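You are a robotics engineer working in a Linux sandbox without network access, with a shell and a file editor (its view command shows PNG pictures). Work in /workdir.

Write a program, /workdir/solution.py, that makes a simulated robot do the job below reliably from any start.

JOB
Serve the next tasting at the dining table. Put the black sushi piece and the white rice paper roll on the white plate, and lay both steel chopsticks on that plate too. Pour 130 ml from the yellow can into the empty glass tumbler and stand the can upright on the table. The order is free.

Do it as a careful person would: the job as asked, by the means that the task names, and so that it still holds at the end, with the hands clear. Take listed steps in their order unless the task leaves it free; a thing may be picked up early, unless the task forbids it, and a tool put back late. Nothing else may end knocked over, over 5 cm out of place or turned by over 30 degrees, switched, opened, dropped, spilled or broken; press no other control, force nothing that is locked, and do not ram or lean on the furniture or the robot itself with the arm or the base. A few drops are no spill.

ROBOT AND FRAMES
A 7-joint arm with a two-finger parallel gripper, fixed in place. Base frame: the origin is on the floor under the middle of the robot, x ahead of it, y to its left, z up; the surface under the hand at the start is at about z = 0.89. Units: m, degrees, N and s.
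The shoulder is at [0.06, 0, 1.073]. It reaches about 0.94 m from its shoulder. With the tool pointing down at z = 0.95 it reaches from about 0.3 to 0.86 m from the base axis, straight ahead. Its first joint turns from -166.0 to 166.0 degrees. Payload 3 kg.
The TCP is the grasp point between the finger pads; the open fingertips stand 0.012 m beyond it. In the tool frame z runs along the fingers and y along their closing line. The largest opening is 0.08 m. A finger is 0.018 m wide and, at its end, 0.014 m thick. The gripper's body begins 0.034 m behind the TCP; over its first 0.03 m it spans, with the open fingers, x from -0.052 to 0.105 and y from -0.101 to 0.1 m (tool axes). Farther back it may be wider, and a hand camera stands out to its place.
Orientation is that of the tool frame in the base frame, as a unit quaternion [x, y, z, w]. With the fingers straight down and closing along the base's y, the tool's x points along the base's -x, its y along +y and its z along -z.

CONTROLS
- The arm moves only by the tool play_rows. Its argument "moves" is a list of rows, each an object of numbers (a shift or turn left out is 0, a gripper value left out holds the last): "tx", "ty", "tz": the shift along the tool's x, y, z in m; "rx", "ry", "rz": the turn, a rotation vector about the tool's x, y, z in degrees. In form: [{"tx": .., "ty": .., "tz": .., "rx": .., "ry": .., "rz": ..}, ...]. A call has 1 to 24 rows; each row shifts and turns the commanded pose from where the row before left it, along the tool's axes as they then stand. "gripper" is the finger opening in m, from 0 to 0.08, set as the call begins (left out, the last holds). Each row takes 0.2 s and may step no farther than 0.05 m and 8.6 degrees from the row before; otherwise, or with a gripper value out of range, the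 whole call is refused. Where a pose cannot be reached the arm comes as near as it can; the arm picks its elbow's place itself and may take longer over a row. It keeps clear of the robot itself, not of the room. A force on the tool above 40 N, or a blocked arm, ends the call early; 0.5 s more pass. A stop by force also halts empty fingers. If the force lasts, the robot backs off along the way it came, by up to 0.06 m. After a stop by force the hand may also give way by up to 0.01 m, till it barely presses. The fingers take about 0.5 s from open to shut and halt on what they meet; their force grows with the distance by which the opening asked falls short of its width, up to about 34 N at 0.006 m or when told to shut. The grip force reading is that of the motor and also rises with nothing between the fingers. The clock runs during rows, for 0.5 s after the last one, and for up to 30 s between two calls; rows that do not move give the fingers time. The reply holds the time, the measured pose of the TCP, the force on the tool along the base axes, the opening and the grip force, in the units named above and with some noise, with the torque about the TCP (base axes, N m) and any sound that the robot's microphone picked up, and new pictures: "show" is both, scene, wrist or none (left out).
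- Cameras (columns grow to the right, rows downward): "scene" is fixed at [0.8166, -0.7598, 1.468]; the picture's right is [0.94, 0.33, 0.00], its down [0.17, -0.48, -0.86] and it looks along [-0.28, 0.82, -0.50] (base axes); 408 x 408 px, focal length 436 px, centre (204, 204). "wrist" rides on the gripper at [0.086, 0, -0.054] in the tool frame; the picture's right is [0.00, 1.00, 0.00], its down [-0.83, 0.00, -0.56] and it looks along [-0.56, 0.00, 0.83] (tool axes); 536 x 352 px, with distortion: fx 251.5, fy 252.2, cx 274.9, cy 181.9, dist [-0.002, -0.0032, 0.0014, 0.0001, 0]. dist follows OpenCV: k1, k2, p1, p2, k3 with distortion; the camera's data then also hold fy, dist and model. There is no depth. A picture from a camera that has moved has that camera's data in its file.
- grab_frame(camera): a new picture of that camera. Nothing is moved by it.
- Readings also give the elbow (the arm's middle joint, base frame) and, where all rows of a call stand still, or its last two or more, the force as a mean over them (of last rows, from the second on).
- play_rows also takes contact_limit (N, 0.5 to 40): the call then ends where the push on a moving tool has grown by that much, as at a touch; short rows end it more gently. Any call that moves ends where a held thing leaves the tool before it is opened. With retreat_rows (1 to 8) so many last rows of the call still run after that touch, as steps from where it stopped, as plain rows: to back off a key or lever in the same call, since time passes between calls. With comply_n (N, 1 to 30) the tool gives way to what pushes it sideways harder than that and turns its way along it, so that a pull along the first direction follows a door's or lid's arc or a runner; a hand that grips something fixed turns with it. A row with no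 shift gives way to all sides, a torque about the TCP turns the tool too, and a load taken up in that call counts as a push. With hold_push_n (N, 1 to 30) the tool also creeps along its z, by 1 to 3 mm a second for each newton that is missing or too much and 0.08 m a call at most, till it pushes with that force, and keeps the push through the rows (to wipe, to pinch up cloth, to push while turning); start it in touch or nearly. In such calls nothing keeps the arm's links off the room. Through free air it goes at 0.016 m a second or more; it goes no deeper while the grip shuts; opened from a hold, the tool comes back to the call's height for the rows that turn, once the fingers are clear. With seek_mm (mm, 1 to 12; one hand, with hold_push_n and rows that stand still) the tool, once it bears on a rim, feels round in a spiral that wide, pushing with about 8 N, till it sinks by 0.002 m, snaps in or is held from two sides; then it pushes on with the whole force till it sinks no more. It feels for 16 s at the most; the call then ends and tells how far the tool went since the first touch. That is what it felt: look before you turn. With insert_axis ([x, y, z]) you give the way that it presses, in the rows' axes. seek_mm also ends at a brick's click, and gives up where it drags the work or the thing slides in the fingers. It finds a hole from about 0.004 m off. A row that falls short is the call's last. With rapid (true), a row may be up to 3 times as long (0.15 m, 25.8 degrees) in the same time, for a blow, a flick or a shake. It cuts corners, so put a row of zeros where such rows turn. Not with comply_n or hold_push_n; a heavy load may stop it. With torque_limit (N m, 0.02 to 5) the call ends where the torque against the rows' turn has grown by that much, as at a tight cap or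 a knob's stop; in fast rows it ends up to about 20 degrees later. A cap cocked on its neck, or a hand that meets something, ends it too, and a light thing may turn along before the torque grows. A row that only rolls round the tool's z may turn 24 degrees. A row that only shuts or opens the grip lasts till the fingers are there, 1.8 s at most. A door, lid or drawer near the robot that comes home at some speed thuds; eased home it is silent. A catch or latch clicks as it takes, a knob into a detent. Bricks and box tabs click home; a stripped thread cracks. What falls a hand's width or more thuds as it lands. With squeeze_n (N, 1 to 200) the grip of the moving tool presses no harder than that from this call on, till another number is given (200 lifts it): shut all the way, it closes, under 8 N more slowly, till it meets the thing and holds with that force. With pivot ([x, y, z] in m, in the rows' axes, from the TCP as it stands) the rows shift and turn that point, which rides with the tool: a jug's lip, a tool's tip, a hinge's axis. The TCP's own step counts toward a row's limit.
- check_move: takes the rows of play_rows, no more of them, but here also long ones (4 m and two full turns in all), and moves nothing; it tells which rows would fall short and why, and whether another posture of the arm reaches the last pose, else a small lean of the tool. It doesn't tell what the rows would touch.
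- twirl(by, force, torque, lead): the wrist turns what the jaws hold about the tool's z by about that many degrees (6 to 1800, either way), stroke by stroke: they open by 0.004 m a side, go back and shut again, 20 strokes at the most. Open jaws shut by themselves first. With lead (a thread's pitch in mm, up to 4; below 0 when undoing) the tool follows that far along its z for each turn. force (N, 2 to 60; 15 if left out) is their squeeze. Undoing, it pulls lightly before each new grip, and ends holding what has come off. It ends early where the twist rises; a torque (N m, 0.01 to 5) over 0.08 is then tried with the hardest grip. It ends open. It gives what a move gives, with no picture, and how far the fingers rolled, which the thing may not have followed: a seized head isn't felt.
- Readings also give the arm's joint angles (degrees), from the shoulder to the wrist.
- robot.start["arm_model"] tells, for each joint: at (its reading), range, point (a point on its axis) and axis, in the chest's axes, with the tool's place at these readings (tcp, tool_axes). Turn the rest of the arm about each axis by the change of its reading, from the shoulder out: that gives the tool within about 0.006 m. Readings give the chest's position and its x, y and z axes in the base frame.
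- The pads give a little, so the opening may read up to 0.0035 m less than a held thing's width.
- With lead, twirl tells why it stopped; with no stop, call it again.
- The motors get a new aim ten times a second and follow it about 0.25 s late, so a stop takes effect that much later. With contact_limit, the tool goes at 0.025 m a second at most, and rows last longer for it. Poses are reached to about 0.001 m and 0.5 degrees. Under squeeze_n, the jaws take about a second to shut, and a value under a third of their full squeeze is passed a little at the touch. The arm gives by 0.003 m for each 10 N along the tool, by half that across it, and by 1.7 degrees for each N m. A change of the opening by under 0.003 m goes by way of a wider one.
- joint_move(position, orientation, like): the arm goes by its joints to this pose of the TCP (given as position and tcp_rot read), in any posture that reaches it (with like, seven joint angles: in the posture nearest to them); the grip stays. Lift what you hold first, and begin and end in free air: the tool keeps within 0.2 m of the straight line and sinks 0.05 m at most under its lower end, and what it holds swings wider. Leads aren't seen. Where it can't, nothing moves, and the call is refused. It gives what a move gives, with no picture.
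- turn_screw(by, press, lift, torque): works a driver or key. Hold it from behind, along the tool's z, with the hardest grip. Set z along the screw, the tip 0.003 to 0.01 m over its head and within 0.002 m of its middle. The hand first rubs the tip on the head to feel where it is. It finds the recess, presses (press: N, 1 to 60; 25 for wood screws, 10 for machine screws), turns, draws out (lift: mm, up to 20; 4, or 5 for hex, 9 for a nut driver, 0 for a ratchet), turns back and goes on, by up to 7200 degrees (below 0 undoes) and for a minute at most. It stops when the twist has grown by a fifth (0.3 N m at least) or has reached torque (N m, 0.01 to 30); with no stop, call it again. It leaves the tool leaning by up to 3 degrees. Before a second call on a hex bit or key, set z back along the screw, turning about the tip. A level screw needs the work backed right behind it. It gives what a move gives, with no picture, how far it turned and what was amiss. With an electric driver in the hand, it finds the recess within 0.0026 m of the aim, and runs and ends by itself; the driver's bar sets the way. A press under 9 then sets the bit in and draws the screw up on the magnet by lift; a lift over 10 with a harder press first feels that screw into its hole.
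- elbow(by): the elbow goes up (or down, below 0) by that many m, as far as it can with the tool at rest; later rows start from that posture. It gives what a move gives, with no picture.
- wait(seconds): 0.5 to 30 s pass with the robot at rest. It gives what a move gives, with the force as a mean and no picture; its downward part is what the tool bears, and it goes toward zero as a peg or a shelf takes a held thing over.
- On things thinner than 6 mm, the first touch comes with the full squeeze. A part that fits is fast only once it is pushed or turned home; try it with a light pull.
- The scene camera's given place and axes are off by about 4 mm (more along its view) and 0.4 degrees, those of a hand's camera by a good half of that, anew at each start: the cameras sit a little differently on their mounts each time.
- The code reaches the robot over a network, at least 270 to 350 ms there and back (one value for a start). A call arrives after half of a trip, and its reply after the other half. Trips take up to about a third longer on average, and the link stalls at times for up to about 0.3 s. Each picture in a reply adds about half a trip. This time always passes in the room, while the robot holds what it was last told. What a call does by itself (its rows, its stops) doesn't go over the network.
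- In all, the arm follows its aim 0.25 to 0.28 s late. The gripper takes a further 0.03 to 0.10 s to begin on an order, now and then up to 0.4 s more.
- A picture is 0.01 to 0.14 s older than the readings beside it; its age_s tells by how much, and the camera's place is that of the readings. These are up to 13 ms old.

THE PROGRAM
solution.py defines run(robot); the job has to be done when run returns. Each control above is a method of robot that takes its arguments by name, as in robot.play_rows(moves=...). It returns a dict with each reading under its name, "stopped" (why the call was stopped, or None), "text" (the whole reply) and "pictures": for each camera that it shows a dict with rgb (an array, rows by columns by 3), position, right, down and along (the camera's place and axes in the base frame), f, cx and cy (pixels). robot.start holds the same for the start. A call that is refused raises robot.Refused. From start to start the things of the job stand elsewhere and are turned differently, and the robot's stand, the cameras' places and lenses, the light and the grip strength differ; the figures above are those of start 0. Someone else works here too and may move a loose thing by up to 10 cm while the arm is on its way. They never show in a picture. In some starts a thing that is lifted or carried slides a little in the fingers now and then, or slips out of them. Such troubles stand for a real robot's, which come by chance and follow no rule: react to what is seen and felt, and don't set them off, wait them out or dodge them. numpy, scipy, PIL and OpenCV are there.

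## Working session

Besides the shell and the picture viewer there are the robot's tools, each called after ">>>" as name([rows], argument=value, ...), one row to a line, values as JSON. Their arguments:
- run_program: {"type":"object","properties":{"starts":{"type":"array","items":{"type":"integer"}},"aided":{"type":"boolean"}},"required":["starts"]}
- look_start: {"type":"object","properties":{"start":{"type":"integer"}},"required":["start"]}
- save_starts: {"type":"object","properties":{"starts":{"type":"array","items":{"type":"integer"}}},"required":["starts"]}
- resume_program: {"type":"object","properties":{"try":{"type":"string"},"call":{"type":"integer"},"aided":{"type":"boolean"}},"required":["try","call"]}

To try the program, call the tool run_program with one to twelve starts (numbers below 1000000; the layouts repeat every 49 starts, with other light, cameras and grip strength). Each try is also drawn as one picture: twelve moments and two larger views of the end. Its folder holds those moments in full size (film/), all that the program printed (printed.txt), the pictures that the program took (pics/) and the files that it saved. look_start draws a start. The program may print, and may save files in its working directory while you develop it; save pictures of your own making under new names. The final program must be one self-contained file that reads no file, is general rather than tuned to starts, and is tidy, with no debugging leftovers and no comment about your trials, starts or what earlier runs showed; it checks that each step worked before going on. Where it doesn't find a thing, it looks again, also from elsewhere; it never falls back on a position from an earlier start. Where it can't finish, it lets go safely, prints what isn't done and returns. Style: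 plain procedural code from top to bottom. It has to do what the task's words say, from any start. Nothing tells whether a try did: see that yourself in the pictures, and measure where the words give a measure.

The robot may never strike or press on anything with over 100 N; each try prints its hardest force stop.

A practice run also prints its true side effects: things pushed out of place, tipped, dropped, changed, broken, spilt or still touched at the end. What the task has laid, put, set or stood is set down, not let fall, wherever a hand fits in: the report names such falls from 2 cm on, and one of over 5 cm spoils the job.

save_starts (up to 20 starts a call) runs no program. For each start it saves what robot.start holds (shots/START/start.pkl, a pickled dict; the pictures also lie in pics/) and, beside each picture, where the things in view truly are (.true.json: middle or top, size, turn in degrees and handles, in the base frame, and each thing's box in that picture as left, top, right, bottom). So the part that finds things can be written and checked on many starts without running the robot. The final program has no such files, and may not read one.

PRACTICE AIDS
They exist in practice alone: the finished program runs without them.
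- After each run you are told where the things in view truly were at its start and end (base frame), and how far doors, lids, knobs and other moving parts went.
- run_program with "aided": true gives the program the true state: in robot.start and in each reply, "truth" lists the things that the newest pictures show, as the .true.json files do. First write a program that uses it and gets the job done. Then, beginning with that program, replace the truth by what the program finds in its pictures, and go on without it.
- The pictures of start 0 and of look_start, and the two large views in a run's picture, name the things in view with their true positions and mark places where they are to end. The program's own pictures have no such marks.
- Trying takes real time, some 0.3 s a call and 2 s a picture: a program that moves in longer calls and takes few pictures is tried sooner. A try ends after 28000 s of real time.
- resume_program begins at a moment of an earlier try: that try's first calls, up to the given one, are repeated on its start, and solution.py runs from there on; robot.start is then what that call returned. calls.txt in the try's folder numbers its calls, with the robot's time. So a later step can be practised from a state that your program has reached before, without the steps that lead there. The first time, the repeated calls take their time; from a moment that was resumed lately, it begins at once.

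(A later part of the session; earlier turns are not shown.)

View /workdir/dev/m1.png

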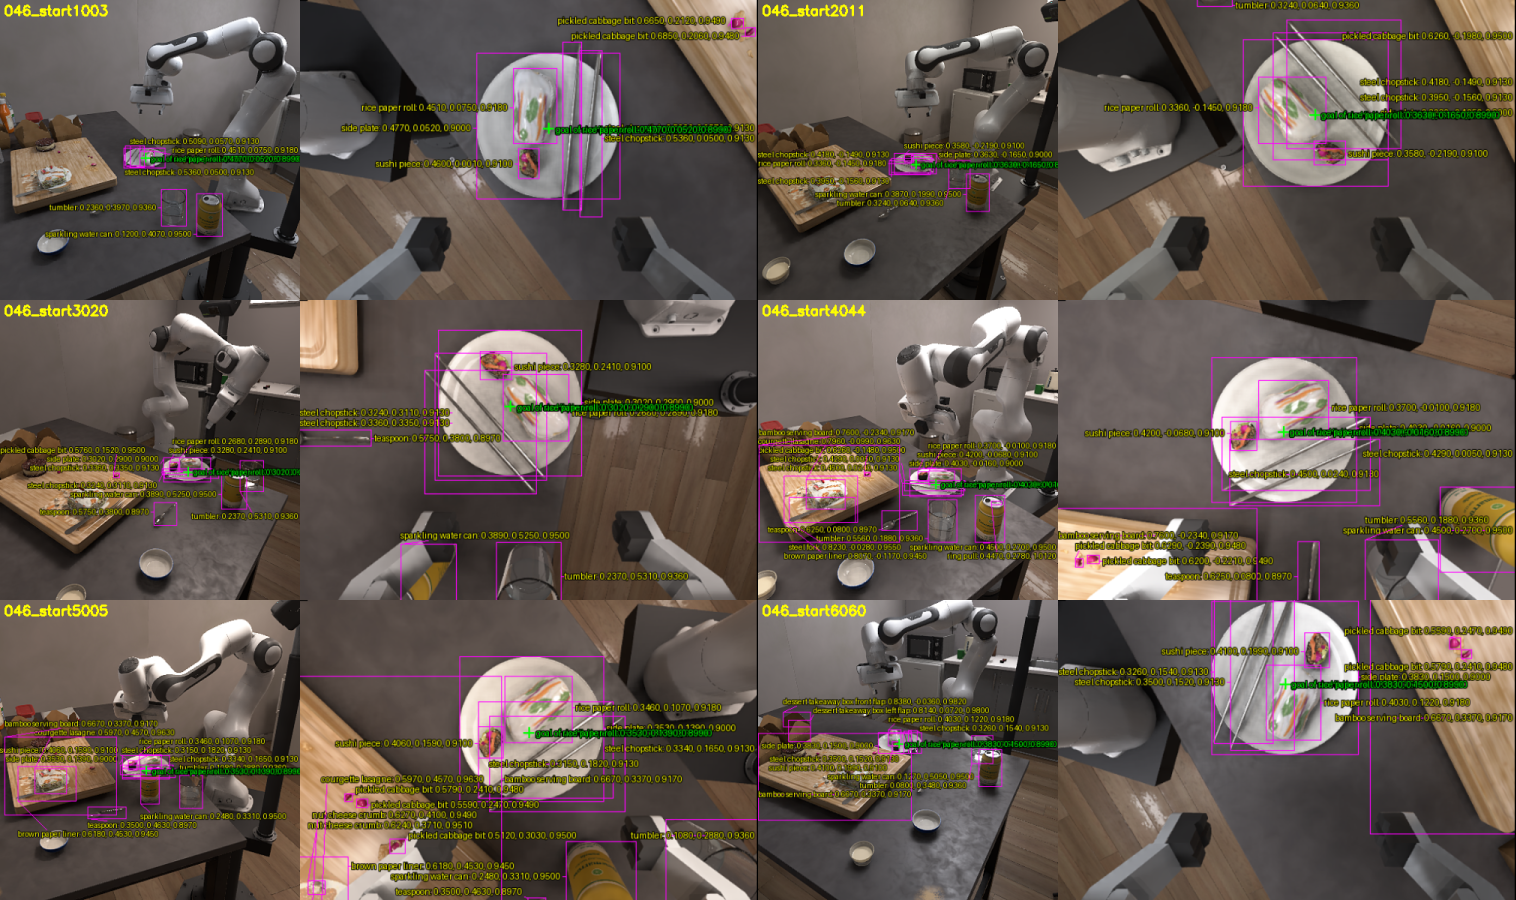

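```bash
cd /workdir && sed -n 1,520p solution.py
```

```text
"""Serves a tasting: two chopsticks, the sushi piece and the rice paper roll go onto the plate,
and 130 ml go from the can into the tumbler.

Things are found with the wrist camera, set down by touch, and the drink is measured by weight.
Lengths are in m, angles in degrees, places in the base frame. A pose is a pair (place, axes).
"""
import itertools

import cv2
import numpy as np
from scipy.ndimage import grey_erosion, maximum_filter1d
from scipy.optimize import least_squares
from scipy.spatial.transform import Rotation

UP = np.array([0.0, 0.0, 1.0])
TABLE, BOARD, PLATE_FLOOR, PLATE_RIM, TUMBLER_RIM, CAN_TOP = 0.89, 0.945, 0.898, 0.91, 0.982, 1.01
CUTLERY_TOP, CLUTTER_TOP, FOOD_TOP, BOX_TOP = 0.896, 0.925, 0.992, 1.04
FREE_AIR = 1.1
NEARBY, EVERYWHERE = 0.14, 0.95
CELL = 0.008  # of the height map

# Outlines from above: half length, half width, corner radius.
OUTLINE = {
    'table': (0.7, 0.4125, 0.01), 'board': (0.231, 0.18, 0.015), 'plate': (0.099, 0.099, 0.099),
    'tumbler': (0.0385, 0.0385, 0.0385), 'can': (0.033, 0.033, 0.033), 'lid': (0.028, 0.028, 0.028),
    'chopstick': (0.115, 0.002, 0.002), 'sushi': (0.02, 0.013, 0.012), 'roll': (0.047, 0.022, 0.018),
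}
HEIGHT = {'plate': 0.02, 'tumbler': 0.092, 'can': 0.12, 'chopstick': 0.005, 'sushi': 0.031, 'roll': 0.047}

# The least score at which a close look counts as having found a thing.
SURE = {'plate': 0.35, 'tumbler': 0.4, 'can': 0.25, 'chopstick': 0.5, 'sushi': 0.7, 'roll': 0.75}
UNSEEN = 0.25  # the score of a stretch of chopstick that the plate may hide

# Opening on the way in, squeeze (N), and the least and greatest width of a good hold.
GRIP = {
    'chopstick': (0.03, 12, 0.001, 0.009), 'sushi': (0.056, 4, 0.012, 0.045),
    'roll': (0.058, 6, 0.03, 0.054), 'can': (0.08, 8, 0.0603, 0.072),
}

HEMMED_IN = 4.5  # a chopstick whose best grasp costs more has no room for the hand

# Places on the plate, along and across the way the chopsticks lie, in the order of serving.
SLOTS = {'chopstick 1': (0, 0.057), 'chopstick 2': (0, 0.032), 'sushi': (0.05, -0.022), 'roll': (-0.027, -0.023)}

PORTION = 130.0  # ml
NEWTON_PER_ML = 0.00981
HALF_TILT = 48  # here the camera looks past the can at the tumbler
DRY_TILT = 63  # up to this tilt nothing leaves the can
ML_PER_DEGREE = 8.5  # what leaves it for each further degree
CAN_PITCH = 45
CAN_SQUEEZE = 28  # N, once the can is seated between the pads
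CAN_NECK = 0.057  # the fingers shut no further: snapping at the neck of a can that slips would flick it over
CAN_HOLD = (0.005, 0.024)  # the can is held this far short of its axis and below its top
CAN_SIDES = 14  # its wall has so many flats, one of them right below the hole
CAMERA = np.array([0.086, 0.0, -0.054])  # in the tool frame

state = {}  # the robot, its last reply, the pictures of the table and the thing in the hand
known = {}  # where each thing was last seen


class Trouble(Exception):
    """A step did not work."""


# ---------------------------------------------------------------- geometry

def direction(angle):
    a = np.radians(angle)
    return np.stack([np.cos(a), np.sin(a), 0 * a], -1)


def spin(angle, axis=UP):
    return Rotation.from_rotvec(np.radians(angle) * axis).as_matrix()


def wrap(angle):
    return (angle + 180) % 360 - 180


def at_height(p, z):
    return np.array([p[0], p[1], z])


def apart(a, b):
    return np.linalg.norm((a - b)[..., :2], axis=-1)


def bearing(p):
    """Direction of a place as seen from the arm's first axis."""
    d = p - state['axis']
    return np.degrees(np.arctan2(d[..., 1], d[..., 0]))


def reach(p):
    return apart(p, state['axis'])


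def polar(angle, radius, z):
    return at_height(state['axis'] + radius * direction(angle), z)


def tool_axes(azimuth, pitch):
    """Fingers pointing toward azimuth and by pitch below the level, with the camera on top."""
    u, b = direction(azimuth), np.radians(pitch)
    x, z = np.sin(b) * u + np.cos(b) * UP, np.cos(b) * u - np.sin(b) * UP
    return np.stack([x, np.cross(z, x), z], -1)


def azimuth_of(axes):
    return np.degrees(np.arctan2(axes[0, 1], -axes[1, 1]))


def heading(p, axes):
    """The tool's turn about the vertical against its bearing, counted as the last joint runs."""
    twist = np.degrees(np.arctan2(-axes[..., 1, 0] - axes[..., 0, 1], axes[..., 1, 1] - axes[..., 0, 0]))
    return wrap(twist - bearing(p) - 42) + 42


def outside(name, along, across):
    """Distance from the outline of a thing, below 0 within it."""
    length, width, corner = OUTLINE[name]
    a, b = abs(along) - length + corner, abs(across) - width + corner
    return np.hypot(np.maximum(a, 0), np.maximum(b, 0)) + np.minimum(np.maximum(a, b), 0) - corner


def distance_to(thing, points):
    d = points - thing['at']
    return outside(thing['name'], d @ direction(thing['yaw']), d @ direction(thing['yaw'] + 90))


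def level_grid(centre, half, step, z):
    ticks = step * np.arange(-round(half / step), round(half / step) + 1)
    x, y = np.meshgrid(centre[0] + ticks, centre[1] + ticks)
    return np.stack([x, y, z + 0 * x], -1)


def block(x, y, z):
    """Points that fill a box with these ranges."""
    ticks = [np.linspace(lo, hi, 1 + int(np.ceil((hi - lo) / 0.014))) for lo, hi in (x, y, z)]
    return np.stack(np.meshgrid(*ticks), -1).reshape(-1, 3)


def finger_points(opening):
    """The two fingers in the tool frame."""
    sections = ((0.012, 0, 0.014), (-0.008, 0, 0.016), (-0.034, 0.005, 0.027))
    one = np.array([(x, opening / 2 + y, z) for x in (-0.009, 0.009) for z, *sides in sections for y in sides])
    return [one, one * [1, -1, 1]]


def body_points(thing):
    """Points that fill a thing where it stands."""
    length, width, _ = OUTLINE[thing['name']]
    points = block((-length, length), (-width, width), (0, HEIGHT[thing['name']]))
    points = points[outside(thing['name'], points[:, 0], points[:, 1]) < 0.003]
    return points @ spin(thing['yaw']).T + at_height(thing['at'], thing['foot'])


# Palm, camera, the box across from it and the wrist, in the tool frame.
HAND = np.concatenate([
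    block((-0.022, 0.022), (-0.101, 0.101), (-0.09, -0.034)), block((0.07, 0.11), (-0.018, 0.018), (-0.08, -0.04)),
    block((-0.052, -0.025), (-0.02, 0.02), (-0.075, -0.036)), block((-0.06, 0.06), (-0.06, 0.06), (-0.24, -0.115))[::3],
])


# ---------------------------------------------------------------- the arm

def learn_arm(start):
    model, chest, frame = start['arm_model'], np.array(start['chest position']), np.array(start['chest axes'])
    axis = np.array(model['axis']) @ frame
    state['arm'] = dict(
        at=np.radians(model['at']), range=np.radians(model['range']), point=np.array(model['point']) @ frame + chest,
        axis=axis / np.linalg.norm(axis, axis=1, keepdims=True), tcp=model['tcp'] @ frame + chest,
        tool=Rotation.from_matrix((np.array(model['tool_axes']) @ frame).T).as_matrix())
    state['axis'] = at_height(state['arm']['point'][0], 0)


def forward(joints):
    """Places, axes and Jacobians of the tool for rows of joint angles in radians."""
    arm = state['arm']
    turn, shift, axes, points = np.tile(np.eye(3), (len(joints), 1, 1)), 0, [], []
    for axis, point, angle in zip(arm['axis'], arm['point'], (joints - arm['at']).T):
        axes.append(turn @ axis)
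        points.append(turn @ point + shift)
        turn = turn @ Rotation.from_rotvec(np.outer(angle, axis)).as_matrix()
        shift = points[-1] - turn @ point
    tcp, axes, points = turn @ arm['tcp'] + shift, np.stack(axes, 1), np.stack(points, 1)
    jacobian = np.concatenate([np.cross(axes, tcp[:, None] - points), 0.3 * axes], 2).swapaxes(1, 2)
    return tcp, turn @ arm['tool'], jacobian


def solve(poses, joints=None):
    """Joint angles for each pose, and the room in degrees that they leave: below 0 for a pose out of reach."""
    places, axes = (np.array(part) for part in zip(*poses))
    low, high = state['arm']['range'].T
    if joints is None:
        joints = np.tile(np.radians([0, 10, 0, 110, 0, 65, 0]), (len(places), 1))
        joints[:, 0], joints[:, 6] = np.radians(bearing(places)), -np.radians(heading(places, axes))
    for settling in np.arange(30) >= 24:
        tcp, tool, jacobian = forward(joints)
        miss = np.c_[places - tcp, 0.3 * Rotation.from_matrix(axes @ tool.swapaxes(1, 2)).as_rotvec()]
        ease = -0.25 * ((2 * joints - low - high) / (high - low)) ** 5 - 0.05 * joints * (np.arange(7) == 2)
        ease = (ease * ~settling)[..., None]
        damped = jacobian @ jacobian.swapaxes(1, 2) + 1e-4 * np.eye(6)
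        step = (ease + jacobian.swapaxes(1, 2) @ np.linalg.solve(damped, miss[..., None] - jacobian @ ease))[..., 0]
        joints = np.clip(joints + step / np.maximum(1, abs(step).max(1, keepdims=True) / 0.3), low, high)
    room = np.minimum(joints - low, high - joints).min(1)
    room = np.degrees(np.minimum(room, joints[:, 3] - np.radians(27)))
    return joints, np.where(np.linalg.norm(miss, axis=1) < 0.002, room, -90)


def solve_paths(paths):
    """For paths of equal length: the joint angles at their ends and the least room on the way."""
    joints, least = None, np.inf
    for poses in zip(*paths):
        joints, room = solve(poses, joints)
        least = np.minimum(least, room)
    return joints, least


def call(control, **arguments):
    try:
        reply = getattr(state['robot'], control)(**arguments)
    except state['robot'].Refused as refusal:
        raise Trouble(f'{control} was refused: {refusal}')
    if 'position' in reply:
        state['reply'] = reply
    return reply


def pose():
    return np.array(state['reply']['position']), Rotation.from_quat(state['reply']['tcp_rot']).as_matrix()


def rows_along(path, step, turn):
    """Rows that lead from the present pose through the poses of a path."""
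    rows = []
    for (p0, axes0), (p1, axes1) in zip([pose(), *path], path):
        rotation = Rotation.from_matrix(axes0.T @ axes1).as_rotvec(degrees=True)
        count = max(1, int(np.ceil(max(np.linalg.norm(p1 - p0) / step, np.linalg.norm(rotation) / turn))))
        for i in range(count):
            shift = (axes0 @ spin(i / count, rotation)).T @ (p1 - p0)
            rows.append(dict(zip(('tx', 'ty', 'tz', 'rx', 'ry', 'rz'), (np.r_[shift, rotation] / count).tolist())))
    return rows


def can_follow(path):
    some = [path[i] for i in np.unique(np.linspace(0, len(path) - 1, 24).round().astype(int))]
    return 'would fall short' not in call('check_move', moves=rows_along(some, np.inf, np.inf))


def check_hold():
    """Raises if the thing that was in the hand is gone; it is then sought below where that happened."""
    held = state['held']
    if held and state['reply']['gripper_width'] < GRIP[held['name']][2]:
        known[held['key']]['at'] = at_height(pose()[0], held['at'][2])
        state['held'] = None
        raise Trouble(f"the {held['name']} slipped out of the fingers")


def follow(path, step=0.025, **options):
    """Moves along a path. Tells whether a touch ended the move, which only a move with contact_limit may do."""
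    rows = rows_along(path, step, 6.0) + [{}]
    for first in range(0, len(rows), 24):
        stopped = call('play_rows', moves=rows[first:first + 24], **options)['stopped']
        if stopped and 'force' not in stopped:
            call('play_rows', moves=[{}] * 5)
        check_hold()
        if stopped and 'contact_limit' in options and 'force' in stopped:
            return True
        if stopped:
            raise Trouble(f'a move was stopped: {stopped}')
    (p, axes), (goal, goal_axes) = pose(), path[-1]
    if np.linalg.norm(p - goal) > 0.012 or Rotation.from_matrix(axes.T @ goal_axes).magnitude() > np.radians(3):
        raise Trouble('a move fell short')
    return False


def set_fingers(opening, **options):
    call('play_rows', moves=[{}], gripper=float(np.clip(opening, 0, 0.08)), **options)
    return call('play_rows', moves=[{}] * 2)['gripper_width']


def above(p, axes):
    """The pose in free air over a low one; far out it is drawn in, to stay within reach."""
    climb = max(0, FREE_AIR - p[2])
    return polar(bearing(p), reach(p) - 0.35 * climb * (reach(p) > 0.68), p[2] + climb), axes


def rise():
    p, axes = pose()
    if p[2] < FREE_AIR - 0.015:
        back = p - 0.04 * axes[:, 2]
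        follow([(back, axes), above(back, axes)])


def jump(goal, joints):
    """Takes the empty hand through free air to a pose; tells whether it got there."""
    rise()
    try:
        call('joint_move', position=goal[0].tolist(), orientation=Rotation.from_matrix(goal[1]).as_quat().tolist(),
             like=np.degrees(joints).tolist())
    except Trouble:
        return False
    return np.linalg.norm(pose()[0] - goal[0]) < 0.01


def lower_to_touch(z, margin, force):
    """Lowers the hand until it feels the support that is expected with the hand at height z."""
    p, axes = pose()
    follow([(at_height(p, min(p[2], z + margin)), axes)], 0.004, contact_limit=force + 1)
    for _ in range(4):
        before = pose()[0][2]
        if not follow([(at_height(p, z - 0.012), axes)], 0.001, contact_limit=force):
            raise Trouble('nothing was felt below the hand')
        if pose()[0][2] < z + 0.004 or pose()[0][2] > before - 0.002:
            break
    if pose()[0][2] > z + margin + 0.005:
        raise Trouble('something is in the way below the hand')


def weigh(seconds):
    """Mean upward force on the hand."""
    count = int(np.ceil(seconds / 30))
    force = np.mean([call('wait', seconds=seconds / count)['mean force'][2] for _ in range(count)])
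    check_hold()
    return force


# ---------------------------------------------------------------- seeing

def camera_pose(view, mount):
    """Place and axes of the camera, corrected by the shift and turn by which it sits off its mount."""
    axes = np.array([view['right'], view['down'], view['along']]).T
    return view['position'] + axes @ mount[:3], axes @ Rotation.from_rotvec(mount[3:]).as_matrix()


def project(view, points):
    position, axes = camera_pose(view, state['mount'])
    d = (points - position) @ axes
    depth = np.maximum(d[..., 2], 0.001)
    x, y = np.clip(d[..., 0] / depth, -2, 2), np.clip(d[..., 1] / depth, -2, 2)
    k1, k2, p1, p2, k3 = view['dist']
    r2 = x * x + y * y
    radial = 1 + np.minimum(r2, 2) * (k1 + np.minimum(r2, 2) * (k2 + np.minimum(r2, 2) * k3))
    u = view['cx'] + view['f'] * (x * radial + 2 * p1 * x * y + p2 * (r2 + 2 * x * x))
    v = view['cy'] + view['fy'] * (y * radial + p1 * (r2 + 2 * y * y) + 2 * p2 * x * y)
    return np.stack([u, v], -1).astype(np.float32)


def make_view(picture, hidden):
    """A picture in which the bodies spanned by the given sets of points are blanked out."""
    blank = np.zeros(picture['rgb'].shape[:2], np.uint8)
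    for points in hidden:
        cv2.fillConvexPoly(blank, cv2.convexHull(project(picture, points).astype(np.int32)), 1)
    whole = picture['rgb'].astype(np.float32) + 4
    return dict(picture, whole=whole, rgb=np.where(spread(blank, 21)[..., None] > 0, np.float32(np.nan), whole))


def photograph():
    p, axes = pose()
    hidden = finger_points(state['reply']['gripper_width']) + ([state['held']['points']] if state['held'] else [])
    picture = call('grab_frame', camera='wrist')['pictures']['wrist']
    return make_view(picture, [p + points @ axes.T for points in hidden])


def table_tint(views):
    """Colour cast of the camera, taken from the grey table top."""
    rgb = np.concatenate([view['rgb'][::4, ::4].reshape(-1, 3) for view in views])
    colour = rgb / rgb[:, 1:2]
    tint = np.ones(3, np.float32)
    for tolerance in (0.25, 0.12, 0.06):
        tint = np.median(colour[abs(colour - tint).max(1) < tolerance], 0)
    return tint


def sample(view, grid):
    """Log brightness, red/green and blue/green at the points of a grid; nan where they are not seen.
    Where a pale colour is so bright that its red is cut off, that red is estimated from the blue."""
    raw = cv2.remap(view['rgb'], project(view, grid), None, cv2.INTER_LINEAR, borderValue=(np.nan,) * 3)
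    rgb = raw / state['tint']
    red, blue = rgb[..., 0] / rgb[..., 1], rgb[..., 2] / rgb[..., 1]
    cut_off = (raw[..., 0] > 250) & (blue > 0.72)
    return np.log(rgb.mean(-1)), np.where(cut_off, np.maximum(red, 1 + 0.75 * (1 - blue)), red), blue


def is_grey(red, blue):
    return (abs(red - 1) < 0.075) & (abs(blue - 1) < 0.075)


def is_wood(red, blue):
    return (red > 1.07) & (red < 1.26) & (blue > 0.64) & (blue < 0.9)


def is_cardboard(red, blue):
    return (red > 1.24) & (red < 1.45) & (blue > 0.5) & (blue < 0.73)


def is_yellow(red, blue):
    return (blue < 0.72) & (red > 1.02) & (red - 1 < 0.56 * (1 - blue))


def colourful(red, blue):
    """0 for greys and browns, above 0 for reds and purples, below 0 for greens and yellows."""
    return red - 1 - 0.75 * (1 - blue)


def smooth(image, sigma):
    seen = np.isfinite(image).astype(np.float32)
    return cv2.GaussianBlur(np.nan_to_num(image), (0, 0), sigma) / (cv2.GaussianBlur(seen, (0, 0), sigma) + 1e-6)


def background(light, size):
    """The median around each point: it keeps the edges of areas and drops thin lines."""
    filled = np.where(np.isfinite(light), light, smooth(light, size / 2))
    coded = np.clip((filled - 2.4) * 80, 0, 255).astype(np.uint8)
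    return (cv2.medianBlur(coded, int(size) | 1) + 0.5).astype(np.float32) / 80 + 2.4


def thin_lines(size):
    """A cue for lines that are much thinner than size."""
    return lambda light, red, blue: np.minimum(abs(light - background(light, size)) / 0.15, 1)


def spread(image, size):
    """The greatest value around each point."""
    return cv2.dilate(image.astype(np.float32), cv2.getStructuringElement(cv2.MORPH_ELLIPSE, (int(size) | 1,) * 2))


def closed(image, size):
    return -spread(-spread(image, size), size)


def evidence(views, grid, cue):
    """Mean of a cue over the views that see each point of a grid, 0 where none does."""
    total, count = np.zeros(grid.shape[:2], np.float32), np.zeros(grid.shape[:2], np.float32)
    for view in views:
        seen = np.isfinite(sample(view, grid[::8, ::8])[0])
        if seen.any():
            part = tuple(slice(max(8 * i.min() - 8, 0), 8 * i.max() + 8) for i in np.nonzero(seen))
            light, red, blue = sample(view, grid[part])
            total[part] += np.where(np.isfinite(light), cue(light, red, blue), 0)
            count[part] += np.isfinite(light)
    return total / np.maximum(count, 1)


def match(name, grid, allowed, bands, yaws=(0,)):
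    """Best place and turn of an outline.
    A band (image, from, to, weight) scores the mean of that image at those distances from the outline."""
    step = grid[0, 1, 0] - grid[0, 0, 0]
    patch = level_grid((0, 0), np.hypot(*OUTLINE[name][:2]) + max(band[2] for band in bands), step, 0)
    best = dict(name=name, score=-np.inf)
    for yaw in yaws:
        d = outside(name, patch @ direction(yaw), patch @ direction(yaw + 90)).astype(np.float32)
        score = np.where(allowed, 0.0, -9.0)
        for image, lo, hi, weight in bands:
            mask = np.clip(np.minimum(d - lo, hi - d) / step + 0.5, 0, 1)
            score += weight * cv2.filter2D(image, -1, mask / mask.sum(), borderType=cv2.BORDER_CONSTANT)
        i = np.unravel_index(np.argmax(score), score.shape)
        if score[i] > best['score']:
            around = np.s_[max(i[0] - 3, 0):i[0] + 4, max(i[1] - 3, 0):i[1] + 4]
            peak = np.maximum(score[around] - score[i] + 0.15 * abs(score[i]), 0) + 1e-9
            best.update(at=np.tensordot(peak, grid[around]) / peak.sum(), yaw=float(yaw), score=float(score[i]))
    return best


def window(name, near, radius, step, z, avoid=()):
    """A grid around near, and the places in it where the middle of a thing may be."""
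    grid = level_grid(near, radius + OUTLINE[name][0] + 0.02, step, z)
    allowed = (np.linalg.norm((grid - near)[..., :2], axis=-1) < radius) & (reach(grid) < 1.05)
    if 'table' in known:
        allowed &= distance_to(known['table'], grid) < 0
    for thing in avoid:
        allowed &= distance_to(thing, grid) > 0.012
    return grid, allowed


def support(points):
    """Height of what a thing rests on at these places."""
    z = np.where(distance_to(known['board'], points) < 0, BOARD, TABLE)
    return np.where(distance_to(known['plate'], points) < 0, PLATE_FLOOR, z)


def resting_height(name, p):
    """Height of the foot of a thing with its middle at p. A chopstick lies across the plate's rim, or under it."""
    z = float(support(p))
    if name == 'chopstick' and z == PLATE_FLOOR:
        return PLATE_RIM if p[2] > PLATE_FLOOR else TABLE
    return z if name in ('chopstick', 'sushi', 'roll') else TABLE


def see_board(views, near, radius):
    grid, allowed = window('board', near, radius, 0.006, BOARD)
    wood = evidence(views, grid, lambda light, red, blue: is_wood(red, blue))
    return match('board', grid, allowed, [(wood, -0.03, 0, 1), (wood, 0, 0.03, -1)], np.arange(0, 180, 2))


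def see_table(views, near, radius):
    grid, allowed = window('table', near, radius, 0.012, TABLE)
    grey = evidence(views, grid, lambda light, red, blue: 2 * is_grey(red, blue) - 1)
    return match('table', grid, allowed, [(grey, -0.06, 0, 0.5), (grey, 0, 0.06, -0.5)], np.arange(0, 180, 1.5))


def see_plate(views, near, radius, avoid=()):
    step = 0.003 if radius > NEARBY else 0.001
    grid, allowed = window('plate', near, radius, step, PLATE_RIM, avoid)
    edge = evidence(views, grid, lambda light, red, blue: np.clip((light - smooth(light, 0.008 / step)) / 0.15, -1, 1))
    return match('plate', grid, allowed, [(edge, -0.006, 0, 0.5), (edge, 0, 0.006, -0.5)])


def see_tumbler(views, near, radius, avoid=()):
    step = 0.0015 if radius > NEARBY else 0.001
    grid, allowed = window('tumbler', near, radius, step, TUMBLER_RIM, [known['board'], known['plate'], *avoid])
    rim = evidence(views, grid, thin_lines(0.011 / step))
    bands = [(rim, -0.001, 0.001, 1), (rim, 0.003, 0.008, -0.7), (rim, -0.008, -0.003, -0.3)]
    return match('tumbler', grid, allowed, bands)


def see_can(views, near, radius, avoid=()):
    step = 0.002 if radius > NEARBY else 0.0007
    grid, allowed = window('can', near, radius, step, CAN_TOP, avoid)
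```

```bash
cd /workdir && sed -n 520,1020p solution.py
```

```text
    grid, allowed = window('can', near, radius, step, CAN_TOP, avoid)
    yellow = evidence(views, grid, lambda light, red, blue: is_yellow(red, blue))
    return dict(match('lid', grid, allowed, [(yellow, 0, 0.004, 1), (yellow, -0.008, 0, -1)]), name='can')


def fit_chopstick(views, near, radius, avoid, under):
    """The best chopstick on a support of one height. On the table, the rim of the plate may hide a part of it."""
    step, foot = 0.003 if radius > NEARBY else 0.0015, PLATE_RIM if under == PLATE_FLOOR else under
    grid, allowed = window('chopstick', near, radius, step, foot + 0.003, avoid)
    allowed &= (support(grid) == under) | (under == TABLE)

    def on_plain_ground(light, red, blue):
        ground = background(light, 0.02 / step)
        even = spread(ground, 0.014 / step) + spread(-ground, 0.014 / step) < 0.3
        plain = is_grey(smooth(red, 0.006 / step), smooth(blue, 0.006 / step)) | (under == BOARD)
        return even * plain * np.minimum(abs(light - ground) / 0.12, 1)

    def is_hidden(points):
        return (distance_to(known['plate'], points) < 0.01) & (under == TABLE and radius <= NEARBY)

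    line = evidence(views, grid, on_plain_ground)
    line *= abs(distance_to(known['board'], grid) + 0.01) > (0.02 if under == BOARD else 0.01)  # its edge and groove
    for thing in avoid:
        line *= distance_to(thing, grid) > 0.008
    below_rim = UNSEEN * (apart(grid, known['plate']['at']) > 0.045) - np.maximum(line - 0.2, 0)
    bands = [(np.where(is_hidden(grid), below_rim, line), -1, 0, 1), (line * ~is_hidden(grid), 0.006, 0.013, -1)]
    found = match('chopstick', grid, allowed, bands, np.arange(0, 180, 900 * step))
    hidden = is_hidden(found['at'] + np.outer(np.linspace(-0.115, 0.115, 100), direction(found['yaw']))).mean()
    return dict(found, score=(found['score'] - UNSEEN * hidden) / max(1 - hidden, 0.25))


def see_chopstick(views, near, radius, avoid=()):
    supports = {TABLE} if radius > NEARBY else {TABLE, float(support(near))}
    if distance_to(known['plate'], near) < radius <= NEARBY:
        supports.add(PLATE_FLOOR)
    return max((fit_chopstick(views, near, radius, avoid, under) for under in supports), key=certainty)


def see_sushi(views, near, radius, avoid=()):
    step = 0.003 if radius > NEARBY else 0.001
    grid, allowed = window('sushi', near, radius, step, 0.02, avoid)
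    under = support(grid)
    grid[..., 2] += under

    def dark_or_speckled(light, red, blue):
        dark = smooth(light, 0.02 / step) - light > 0.5
        speckled = smooth(abs(light - smooth(light, 0.002 / step)), 0.001 / step) > 0.09
        return closed(dark | speckled | (abs(colourful(red, blue)) > 0.12), 0.007 / step)

    body = evidence(views, grid, dark_or_speckled)
    busy = np.maximum(body, (under == BOARD) * evidence(views, grid, lambda light, red, blue: ~is_wood(red, blue)))
    green = evidence(views, grid, lambda light, red, blue: spread((red < 1.05) & (blue < 0.8), 0.04 / step))
    purple = evidence(views, grid, lambda light, red, blue: spread((red > 1.3) & (blue > 1.15), 0.04 / step))
    bands = [(body + 0.4 * green * purple, -1, 0, 1), (body, 0, 0.004, -0.3), (busy, 0.005, 0.02, -1.2)]
    return match('sushi', grid, allowed, bands, np.arange(0, 180, 10))


def see_roll(views, near, radius, avoid=()):
    step = 0.003 if radius > NEARBY else 0.0015
    grid, allowed = window('roll', near, radius, step, 0.028, avoid)
    under = support(grid)
    grid[..., 2] += under

    def pale(margin):
        return evidence(views, grid, lambda light, red, blue: (
            (red < 1.08) & (blue > 0.86) & (light > smooth(light, 0.04 / step) + margin)))

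    def near_green(light, red, blue):
        return spread((red < 0.87) & (blue < 0.85) & (blue > 0.6), 0.06 / step)

    filling = evidence(views, grid, lambda light, red, blue: abs(colourful(red, blue)) > 0.1)
    leaves = evidence(views, grid, near_green)
    shade = evidence(views, grid, lambda light, red, blue: np.clip((smooth(light, 0.008 / step) - light) / 0.1, 0, 1))
    shade *= (under == PLATE_FLOOR) * (1 - filling)
    body = np.select([under == BOARD, under == TABLE], [pale(-0.25), pale(0.2)])
    body = closed(np.maximum(body, filling * leaves), 0.008 / step)
    bands = [(body, -1, 0, 1), (body, 0.002, 0.014, -1), (leaves, -1, 0, 0.4),
             (shade, 0, 0.007, 0.7), (shade, -1, -0.002, -0.7)]
    return match('roll', grid, allowed, bands, np.arange(0, 180, 5))


def see_opening(views, can):
    """Direction from the middle of the lid to its hole, which is dark and plain and lies across from the ring pull."""
    patch = level_grid((0, 0), 0.022, 0.0005, 0)
    grid, lid = patch + at_height(can['at'], CAN_TOP - 0.002), np.linalg.norm(patch, axis=-1) < 0.021
    dark = evidence(views, grid, lambda light, red, blue: np.clip((np.nanmedian(light) - light) / 0.2, -1, 1))
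    busy = evidence(views, grid, lambda light, red, blue: np.minimum(abs(light - smooth(light, 4)) / 0.08, 1))

    def score(yaw):
        along, across = patch @ direction(yaw), patch @ direction(yaw + 90)
        size = np.hypot((along - 0.013) / 0.007, across / 0.0105)
        hole, border = size < 0.8, lid & (size > 1.15) & (size < 1.7)
        pull = lid & (along < 0.002) & (abs(across) < 0.008)
        return dark[hole].mean() - dark[border].mean() + busy[pull].mean() - busy[hole].mean()

    return max(np.arange(0, 360, 3.0), key=score)


def stands_upright(can, view):
    """Whether the yellow wall is seen right below the lid."""
    d = view['position'] - can['at']
    side = direction(np.degrees(np.arctan2(d[1], d[0])) + np.arange(-60, 61, 5))
    light, red, blue = sample(view, can['at'] + 0.032 * side - np.linspace(0.02, 0.09, 15)[:, None, None] * UP)
    return is_yellow(red, blue).sum() >= 0.5 * np.isfinite(light).sum()


def see_slide(view):
    """By what angle the held can has swung between the fingers since they shut, and how far its lid has moved."""
    can, step = state['held'], 0.0006
    first, lid, (pivot, axes) = can['view'], at_height(can['at'], CAN_TOP), can['first grasp']
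    far_side = np.outer([0.028, 0.033, 0.033], np.cross(UP, axes[:, 1])) - np.outer([0, 0.012, 0.11], UP)

    def edges(rgb, middle, half, turn):
        light = sample(dict(first, rgb=rgb), middle + level_grid((0, 0), half, step, 0) @ turn.T)[0]
        return np.nan_to_num(np.minimum(abs(light - smooth(light, 1.7)) / 0.08, 1) - 0.3)

    def yellow_below(rgb):
        """For each row of a picture, by how much yellow prevails from there down in the middle columns."""
        rgb = rgb[:, round(first['cx']) - 20:round(first['cx']) + 20] / state['tint']
        return np.cumsum(is_yellow(rgb[..., 0] / rgb[..., 1], rgb[..., 2] / rgb[..., 1]).mean(1)[::-1] - 0.4)[::-1]

    disc = np.linalg.norm(level_grid((0, 0), 0.029, step, 0), axis=-1) < 0.029
    before, yellow = edges(first['whole'], lid, 0.029, np.eye(3)) * disc, yellow_below(view['whole'])
    rows = np.arange(len(yellow))
    top = project(first, lid + far_side)[:, 1].min()
    misplaced = np.argmax(np.where(abs(rows - top) < 12, yellow_below(first['whole']), -np.inf)) - top
    fits = []
    for swing, drop in itertools.product(np.arange(-10, 63, 2), np.arange(-0.004, 0.025, 0.002)):
        turn = spin(swing, axes[:, 1])
        middle = pivot + turn @ (lid - drop * UP - pivot)
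        scores = cv2.matchTemplate(edges(view['whole'], middle, 0.029 + 15 * step, turn), before, cv2.TM_CCORR_NORMED)
        row, column = np.unravel_index(np.argmax(scores), scores.shape)
        middle = middle + turn @ [(column - 15) * step, (row - 15) * step, 0]
        rim, *wall = project(first, middle + far_side @ turn.T)[:, 1] + misplaced
        yellow_wall = np.interp(min(wall), rows, yellow) - np.interp(rim, rows, yellow)
        fits.append((scores.max() + 0.01 * yellow_wall, swing, middle - lid))
    return max(fits, key=lambda fit: fit[0])[1:]


def fit_mount(views, plate):
    """The camera's shift and turn on its mount under which all views show the plate in one place."""
    rim = plate['at'] + 0.105 * direction(np.arange(0, 360, 10))[None]
    rays = []
    for view in views:
        seen = see_plate([view], plate['at'], 0.02)
        if np.isfinite(sample(view, rim)[0]).mean() > 0.8 and seen['score'] > SURE['plate']:
            position, axes = camera_pose(view, state['mount'])
            rays.append((view, (seen['at'] - position) @ axes))

    def misfit(x):
        poses = [camera_pose(view, x[:6]) for view, _ in rays]
        ends = [p + axes @ ray * (PLATE_RIM - p[2]) / (axes @ ray)[2] for (p, axes), (_, ray) in zip(poses, rays)]
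        return np.r_[np.ravel([end[:2] - x[6:] for end in ends]) / 0.0005, x[:3] / 0.0025, x[3:6] / 0.004]

    return least_squares(misfit, np.r_[np.zeros(6), plate['at'][:2]], x_scale=0.001, loss='soft_l1').x[:6]


def map_heights(views):
    """Notes how high whatever stands on the table may be, cell by cell."""
    grid = level_grid(known['table']['at'], 0.85, CELL, 0)

    def in_all_views(z, cue):
        return evidence(views, grid + z * UP, cue) > 0.85

    def unlike_table(light, red, blue):
        return ~is_grey(red, blue) | (abs(light - background(light, 21)) > 0.35)

    on_board = distance_to(known['board'], grid) < 0
    fine = level_grid(known['table']['at'], (len(grid) // 2) * CELL, CELL / 3, CUTLERY_TOP)
    cutlery = spread(smooth(evidence(views, fine, thin_lines(17)), 1.2), 3)[::3, ::3] > 0.48
    clutter = in_all_views(TABLE + 0.01, unlike_table)
    food = on_board & in_all_views(BOARD + 0.025, lambda light, red, blue: ~is_wood(red, blue))
    boxes = ~on_board & in_all_views(TABLE + 0.09, lambda light, red, blue: is_cardboard(red, blue))
    boxes = spread(-spread(-closed(boxes, 3), 3), 5) > 0
    state['grid'] = grid
    state['fixed'] = np.select([boxes, food, on_board, clutter, cutlery],
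                               [BOX_TOP, FOOD_TOP, BOARD, CLUTTER_TOP, CUTLERY_TOP], TABLE)


SEE = {
    'plate': see_plate, 'tumbler': see_tumbler, 'can': see_can,
    'chopstick': see_chopstick, 'sushi': see_sushi, 'roll': see_roll,
}


# ---------------------------------------------------------------- finding things

def kind(key):
    return key.split()[0]


def twins(key):
    return [thing for other, thing in known.items() if other != key and thing['name'] == kind(key)]


def is_on_plate(thing):
    return apart(thing['at'], known['plate']['at']) < 0.078 and thing['at'][2] > PLATE_FLOOR


def is_covered(thing):
    """Whether a thing is a chopstick that reaches under the rim of the plate."""
    low = thing['name'] == 'chopstick' and thing['at'][2] < PLATE_FLOOR
    return low and distance_to(thing, known['plate']['at']) < OUTLINE['plate'][0]


def certainty(thing):
    """Above 1 for a thing that counts as found. A chopstick stands out less on the plate or under it."""
    faint = thing['name'] == 'chopstick' and (is_on_plate(thing) or is_covered(thing))
    return thing['score'] / SURE[thing['name']] / (0.7 if faint else 1)


def remember(key, thing):
    """Notes where a thing is. It then counts as an obstacle by its own outline, not by the height map."""
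    if key == 'plate' and key in known:
        for served in (known[other] for other in SLOTS if other in known and is_on_plate(known[other])):
            served['at'] = served['at'] + thing['at'] - known[key]['at']
    known[key] = dict(thing, key=key, foot=resting_height(thing['name'], thing['at']))
    if 'fixed' in state:
        covered = distance_to(thing, state['grid']) < 0.012
        state['fixed'][covered] = np.where(distance_to(known['board'], state['grid'][covered]) < 0, BOARD, TABLE)
    return known[key]


def look_at(target, slant, used):
    """A picture of a place, from a side that is not in the list of used ones.
    Slant is the least run of the line of sight for each unit of its fall."""
    options = list(itertools.product(bearing(target) + np.arange(-180, 180, 15), slant + np.array([0, 0.2, 0.45])))
    poses = []
    for azimuth, slope in options:
        axes = tool_axes(azimuth, 68 - np.degrees(np.arctan(slope)))
        eye = at_height(target, 1.21) - slope * (1.21 - target[2]) * direction(azimuth)
        poses.append((eye - axes @ CAMERA, axes))
    joints, room = solve(poses)
    azimuths, slopes = np.array(options).T
    travel = abs(np.degrees(joints) - state['reply']['joint angles']).max(1)
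    sameness = sum(np.maximum(0, 90 - abs(wrap(azimuths - azimuth))) for azimuth in used)
    score = np.minimum(room, 15) - 60 * slopes - 0.02 * travel - 0.12 * sameness
    for i in np.argsort(-score)[:10]:
        if room[i] > 0 and jump(poses[i], joints[i]):
            used.append(azimuths[i])
            return photograph()
    raise Trouble('a place could not be looked at')


def survey():
    """Pictures of the whole table from above; each time they are taken from other places."""
    count = state['surveys'] = state.get('surveys', 0) + 1
    angles = np.arange(88, -67, -22) if count % 2 else np.arange(-77, 100, 22)
    views = []
    for angle in angles:
        axes = tool_axes(angle - 90, 56)
        goal = polar(angle, 0.55 if count % 2 else 0.6, 1.4) - axes @ CAMERA, axes
        if jump(goal, solve([goal])[0][0]):
            views.append(photograph())
    if len(views) < 4:
        raise Trouble('the table could not be looked over')
    return views


def inspect(key, guess):
    """Looks closely for a thing around a guess. Gives the thing, or None."""
    name = kind(key)
    slant = {'can': 0.45, 'plate': 0.25, 'tumbler': 0.25, 'chopstick': 0.15}.get(name, 0.08)
    used = []
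    for _ in range(3):
        views = [look_at(guess['at'], slant, used) for _ in range(2)]
        radius = 0.045 if name == 'chopstick' and is_on_plate(guess) else NEARBY
        found = SEE[name](views, guess['at'], radius, twins(key))
        if certainty(found) > 1 and apart(found['at'], guess['at']) < 0.025:
            if name != 'can':
                return found
            if all(stands_upright(found, view) for view in views):
                return dict(found, opening=see_opening(views, found))
        guess = max((SEE[name]([view], guess['at'], NEARBY, twins(key)) for view in views), key=certainty)
        if certainty(guess) < 0.8:
            break
    return None


def locate(key):
    """Finds a thing where it was last seen or, failing that, anywhere on the table or close around the plate."""
    found = inspect(key, known[key]) if key in known else None
    if not found:
        views, rejected = survey(), twins(key)
        while not found and len(rejected) < 3:
            rejected.append(SEE[kind(key)](views, known['table']['at'], EVERYWHERE, rejected))
            found = inspect(key, rejected[-1])
    if not found and key in SLOTS:
        found = inspect(key, known['plate'])
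    if not found:
        raise Trouble(f'the {kind(key)} was not found')
    return remember(key, found)


def learn_table():
    """Finds the table and what is on it, and corrects the camera's mount by looks at the plate."""
    known.clear()
    state.pop('fixed', None)
    views = survey()
    state['tint'] = table_tint(views)
    ahead = polar(0, 0.4, TABLE)
    plate = see_plate(views, ahead, EVERYWHERE)
    if plate['score'] < SURE['plate']:
        raise Trouble('the plate was not found')
    used = []
    state['mount'] = fit_mount(views + [look_at(plate['at'], 0.25, used) for _ in range(3)], plate)
    known['plate'], known['board'] = plate, see_board(views, ahead, 0.8)
    known['table'] = see_table(views, known['board']['at'], 0.4)
    if known['board']['score'] < 0.45 or known['table']['score'] < 0.25:
        raise Trouble('the table with the board was not made out')
    map_heights(views)
    for key in ('plate', 'tumbler', 'can', *SLOTS):
        thing = SEE[kind(key)](views, known['table']['at'], EVERYWHERE, twins(key))
        if certainty(thing) > 0.6:
            remember(key, thing)


# ---------------------------------------------------------------- planning

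def obstacles(*without):
    """The height map with the known things and the robot's own column in it, a little widened."""
    grid, fixed = state['grid'], state['fixed']
    heights = np.where(fixed == FOOD_TOP, np.maximum(spread(-spread(-fixed, 3), 3), BOARD), fixed)
    for key, thing in known.items():
        if 'foot' in thing and key not in without:
            covered = distance_to(thing, grid) < 0.004
            heights[covered] = np.maximum(heights[covered], thing['foot'] + HEIGHT[thing['name']])
    heights[reach(grid) < 0.11] = FREE_AIR
    return spread(heights, 3)


def depth_in(heights, points):
    """How far each point lies below the height map."""
    grid = state['grid']
    cells = np.clip(((points - grid[0, 0])[..., :2] / CELL).round().astype(int), 0, len(grid) - 1)
    return heights[cells[..., 1], cells[..., 0]] - points[..., 2]


def crowding(heights, poses, points=HAND):
    """For each pose: 0 where points of the tool keep clear of everything, else a cost that grows with the overlap."""
    overlap = np.array([np.maximum(depth_in(heights, p + points @ axes.T) + 0.005, 0) for p, axes in poses])
    return overlap.max(1) / 0.004 + overlap.sum(1) / 0.1


def cramp(room):
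    """The cost of being near the limits of the joints."""
    return np.where(room < 2, np.inf, np.maximum(0, 12 - room) / 8)


def brink(points):
    """The cost of holding a thing near the edge of the table or beyond it."""
    return np.maximum(0, distance_to(known['table'], points) + 0.08) / 0.04


def moved(thing, grasp, centre, turn, foot):
    """The hand's pose when a thing in this grasp has been turned and stood on another place."""
    p = centre + spin(turn) @ (grasp[0] - thing['at'])
    return at_height(p, grasp[0][2] + foot - thing['foot']), spin(turn) @ grasp[1]


def as_held(thing, grasp):
    """A thing as it is once the fingers have shut: they draw a can or a chopstick to their middle."""
    p, axes = grasp
    if thing['name'] not in ('can', 'chopstick'):
        return dict(thing)
    return dict(thing, at=thing['at'] + axes[:, 1] * ((p - thing['at']) @ axes[:, 1]), yaw=azimuth_of(axes))


def opening_for(thing, grasp):
    return min(0.08, GRIP[thing['name']][0] + 3 * max(0, distance_to(thing, grasp[0])))


def slot_place(key, layout):
    return known['plate']['at'] + spin(layout) @ np.r_[SLOTS[key], 0]


def slot_poses(thing, grasp):
    """The hand's two poses, half a turn apart, that put a thing on its place on the plate."""
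    centre = slot_place(thing['key'], state['layout'])
    foot = resting_height(thing['name'], centre)
    return [moved(thing, grasp, centre, state['layout'] + flip - thing['yaw'], foot) for flip in (0, 180)]


def choose_layout():
    """The way the chopsticks are to lie, so that their ends are free and the hand has room all over the plate."""
    plate = known['plate']['at']
    layouts = bearing(plate) + np.arange(0, 360, 15)
    heights = spread(obstacles('plate', *SLOTS), 5)
    poses = [(at_height(slot_place(key, layout), 0.92), tool_axes(layout + flip, pitch))
             for layout in layouts for key in SLOTS for pitch in (90, 65) for flip in (0, 180)]
    hand = (np.minimum(cramp(solve(poses)[1]), 9) + crowding(heights, poses)).reshape(len(layouts), -1, 2)
    chopsticks = block((-0.115, 0.115), (SLOTS['chopstick 2'][1], SLOTS['chopstick 1'][1]), (0, 0))
    ends = crowding(heights, [(plate, spin(layout)) for layout in layouts], chopsticks)
    radial = abs(np.cos(np.radians(layouts - layouts[0])))
    return layouts[np.argmin(hand.min(2).sum(1) + 0.3 * hand.mean((1, 2)) + 0.3 * ends + 0.1 * radial)]


def approach(grasp):
    """From a grasp back out into free air."""
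    p, axes = grasp
    before = p - 0.065 * axes[:, 2], axes
    return [grasp, (p + 0.02 * UP, axes), before, above(*before)]


def rank_grasps(thing, grasps, cost, opening=None):
    """The grasps that the arm can make, best first, each with the joint angles for the pose above it and its cost."""
    heights, thin = obstacles(thing['key']), thing['name'] == 'chopstick'
    paths = [approach(grasp) for grasp in grasps]
    joints, room = solve_paths(paths)
    cost = cost + cramp(room) + crowding(heights, grasps) + crowding(heights, [path[2] for path in paths])
    floor = np.isclose(heights, CLUTTER_TOP) & (distance_to(known['table'], state['grid']) > -0.03)
    beside = np.where(~floor & (heights > thing['foot'] + (0.003 if thin else 0.015)), heights, 0)
    for i, grasp in enumerate(grasps):
        fingers = np.concatenate(finger_points(opening or opening_for(thing, grasp)))
        cost[i] += (0.5 if thin else 0.15) * crowding(beside, [grasp], fingers)[0]
        for p, axes in state['blocked']:
            if apart(p, grasp[0]) < 0.015 and abs(axes - grasp[1]).max() < 0.2:
                cost[i] = 1.3 * cost[i] + 2
    return [(grasps[i], joints[i], cost[i]) for i in np.argsort(cost) if np.isfinite(cost[i])]


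def serving_grasps(thing):
    """Grasps across a chopstick or a piece of food from which it can also be put on the plate. Where room is short,
    the hand leans, rolls, takes hold off the middle, or comes down aside of a chopstick or askew to it."""
    shifts = 0.02 * np.arange(-3, 4)
    lift, *choices = {
        'chopstick': (0.002, (100, 90, 80, 70, 62, 55), (0,), shifts, (0, -0.027, 0.027), (0, -25, 25)),
        'sushi': (0.005, (100, 90, 80, 70, 60), (0, -10, 10, -18, 18), (0,), (0,), (0,)),
        'roll': (0.013, (100, 90, 80, 72, 65, 58), (0, -8, 8, -16, 16), (0, -0.012, 0.012), (0,), (0,)),
    }[thing['name']]
    along, grasps, cost = direction(thing['yaw']), [], []
    for flip, pitch, roll, shift, aside, skew in itertools.product((0, 180), *choices):
        axes = spin(roll, along) @ tool_axes(thing['yaw'] + flip + skew, pitch)
        tips = -(np.concatenate(finger_points(GRIP[thing['name']][0])) @ axes[2]).min()
        p = thing['at'] + shift * along + aside * (1 - abs(skew) / 100) * axes[:, 1]
        grasps.append((at_height(p, thing['foot'] + max(tips + 0.002, 0.012 + lift)), axes))
        off_middle = shift / OUTLINE[thing['name']][0]
        lean = abs(pitch - 90) / (5 if skew or (aside and shift) else 25)  # leaning tips ride over what lies askew
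        cost.append(lean + abs(roll) / 14 + 9 * off_middle ** 2 + abs(aside) / 0.05 + abs(skew) / 35)
    places = [p for grasp in grasps for p in slot_poses(as_held(thing, grasp), grasp)]
    placing = cramp(solve(places)[1]) + crowding(obstacles(thing['key']), places)
    return rank_grasps(thing, grasps, np.array(cost) + placing.reshape(-1, 2).min(1))


def dragging_grasps(chopstick):
    """Grasps square across a covered chopstick that keep the fingers off the plate."""
    options = list(itertools.product((0, 180), (100, 90, 80, 70), np.linspace(-0.108, 0.108, 37)))
    middle, yaw = at_height(chopstick['at'], TABLE + 0.015), chopstick['yaw']
    grasps = [(middle + shift * direction(yaw), tool_axes(yaw + flip, pitch)) for flip, pitch, shift in options]
    fingers = np.concatenate(finger_points(GRIP['chopstick'][0]))
    tips = fingers[fingers[:, 2] > -0.02]
    gaps = np.array([distance_to(known['plate'], p + tips @ axes.T).min() for p, axes in grasps])
    _, pitches, shifts = np.array(options).T
    cost = abs(pitches - 90) / 25 + abs(shifts) / 0.05 + np.maximum(0, 0.005 - gaps) / 0.0003
    return rank_grasps(chopstick, grasps, cost)


def raking_poses(chopstick, shift):
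    """Poses in which a fingertip of the open hand stands on the table behind a chopstick, to push it by a shift."""
    across = direction(chopstick['yaw'] + 90)
    ahead, poses, cost = across * np.sign(across @ shift), [], []
    choices = np.arange(0, 360, 22.5), (90, 65, 48), finger_points(0.08), np.linspace(-0.1, 0.1, 11)
    for turn, pitch, finger, off_middle in itertools.product(*choices):
        axes = tool_axes(chopstick['yaw'] + turn, pitch)
        corners = finger @ axes.T
        lowest = corners[corners[:, 2] < corners[:, 2].min() + 0.003]
        spot = at_height(chopstick['at'], TABLE + 0.002) + off_middle * direction(chopstick['yaw']) - 0.007 * ahead
        p = spot - lowest[np.argmax(lowest @ ahead)]
        gap = min(distance_to(known[key], p + lowest).min() for key in ('plate', 'board'))
        poses.append((p, axes))
        cost.append((90 - pitch) / 50 + abs(off_middle) / 0.04 + max(0, 0.008 - gap) / 0.0004)
    ends = [(p + shift, axes) for p, axes in poses]
    at_end = cramp(solve(ends)[1]) + crowding(obstacles(chopstick['key']), ends)
    return rank_grasps(chopstick, poses, np.array(cost) + at_end, 0.08)


def way_out(chopstick, angles):
    """The shift, at one of these angles to a chopstick, that takes it over the table to where the hand has room."""
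    lengths = np.arange(0.03, 0.16, 0.01)
    shifts = [length * direction(chopstick['yaw'] + angle) for length in lengths for angle in angles]
    heights, points = obstacles('plate', chopstick['key']), body_points(chopstick)
    grasps = [(at_height(chopstick['at'] + shift, TABLE + 0.014), tool_axes(chopstick['yaw'] + flip, 90))
              for shift in shifts for flip in (0, 180)]
    hand = np.minimum(cramp(solve(grasps)[1]), 2) + crowding(spread(heights, 3), grasps) / 3
    cost = hand.reshape(-1, 2).min(1)
    for i, shift in enumerate(shifts):
        swept = points + np.linspace(0, 1, 9)[:, None, None] * shift
        gaps = distance_to(known['plate'], swept).min(1)
        near_plate = max(0, min(gaps[0], 0.01) - gaps.min()) + max(0, 0.035 - gaps[-1])
        cost[i] += near_plate / 0.003 + depth_in(heights, swept[2:]).max() / 0.004
        cost[i] += brink(chopstick['at'] + shift) + np.linalg.norm(shift) / 0.1
    return shifts[np.argmin(cost)]


def can_grasp(centre, azimuth, pitch=CAN_PITCH):
    return at_height(centre, CAN_TOP - CAN_HOLD[1]) - CAN_HOLD[0] * direction(azimuth), tool_axes(azimuth, pitch)


def pour_pose(can, pour, tilt):
    """The hand's pose at a tilt of the held can. The can pours toward pour['toward'], which is pour['offset'] left of
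    the fingers' azimuth. It starts beside the tumbler, with its foot pour['foot'] over the table, and its lip comes
```

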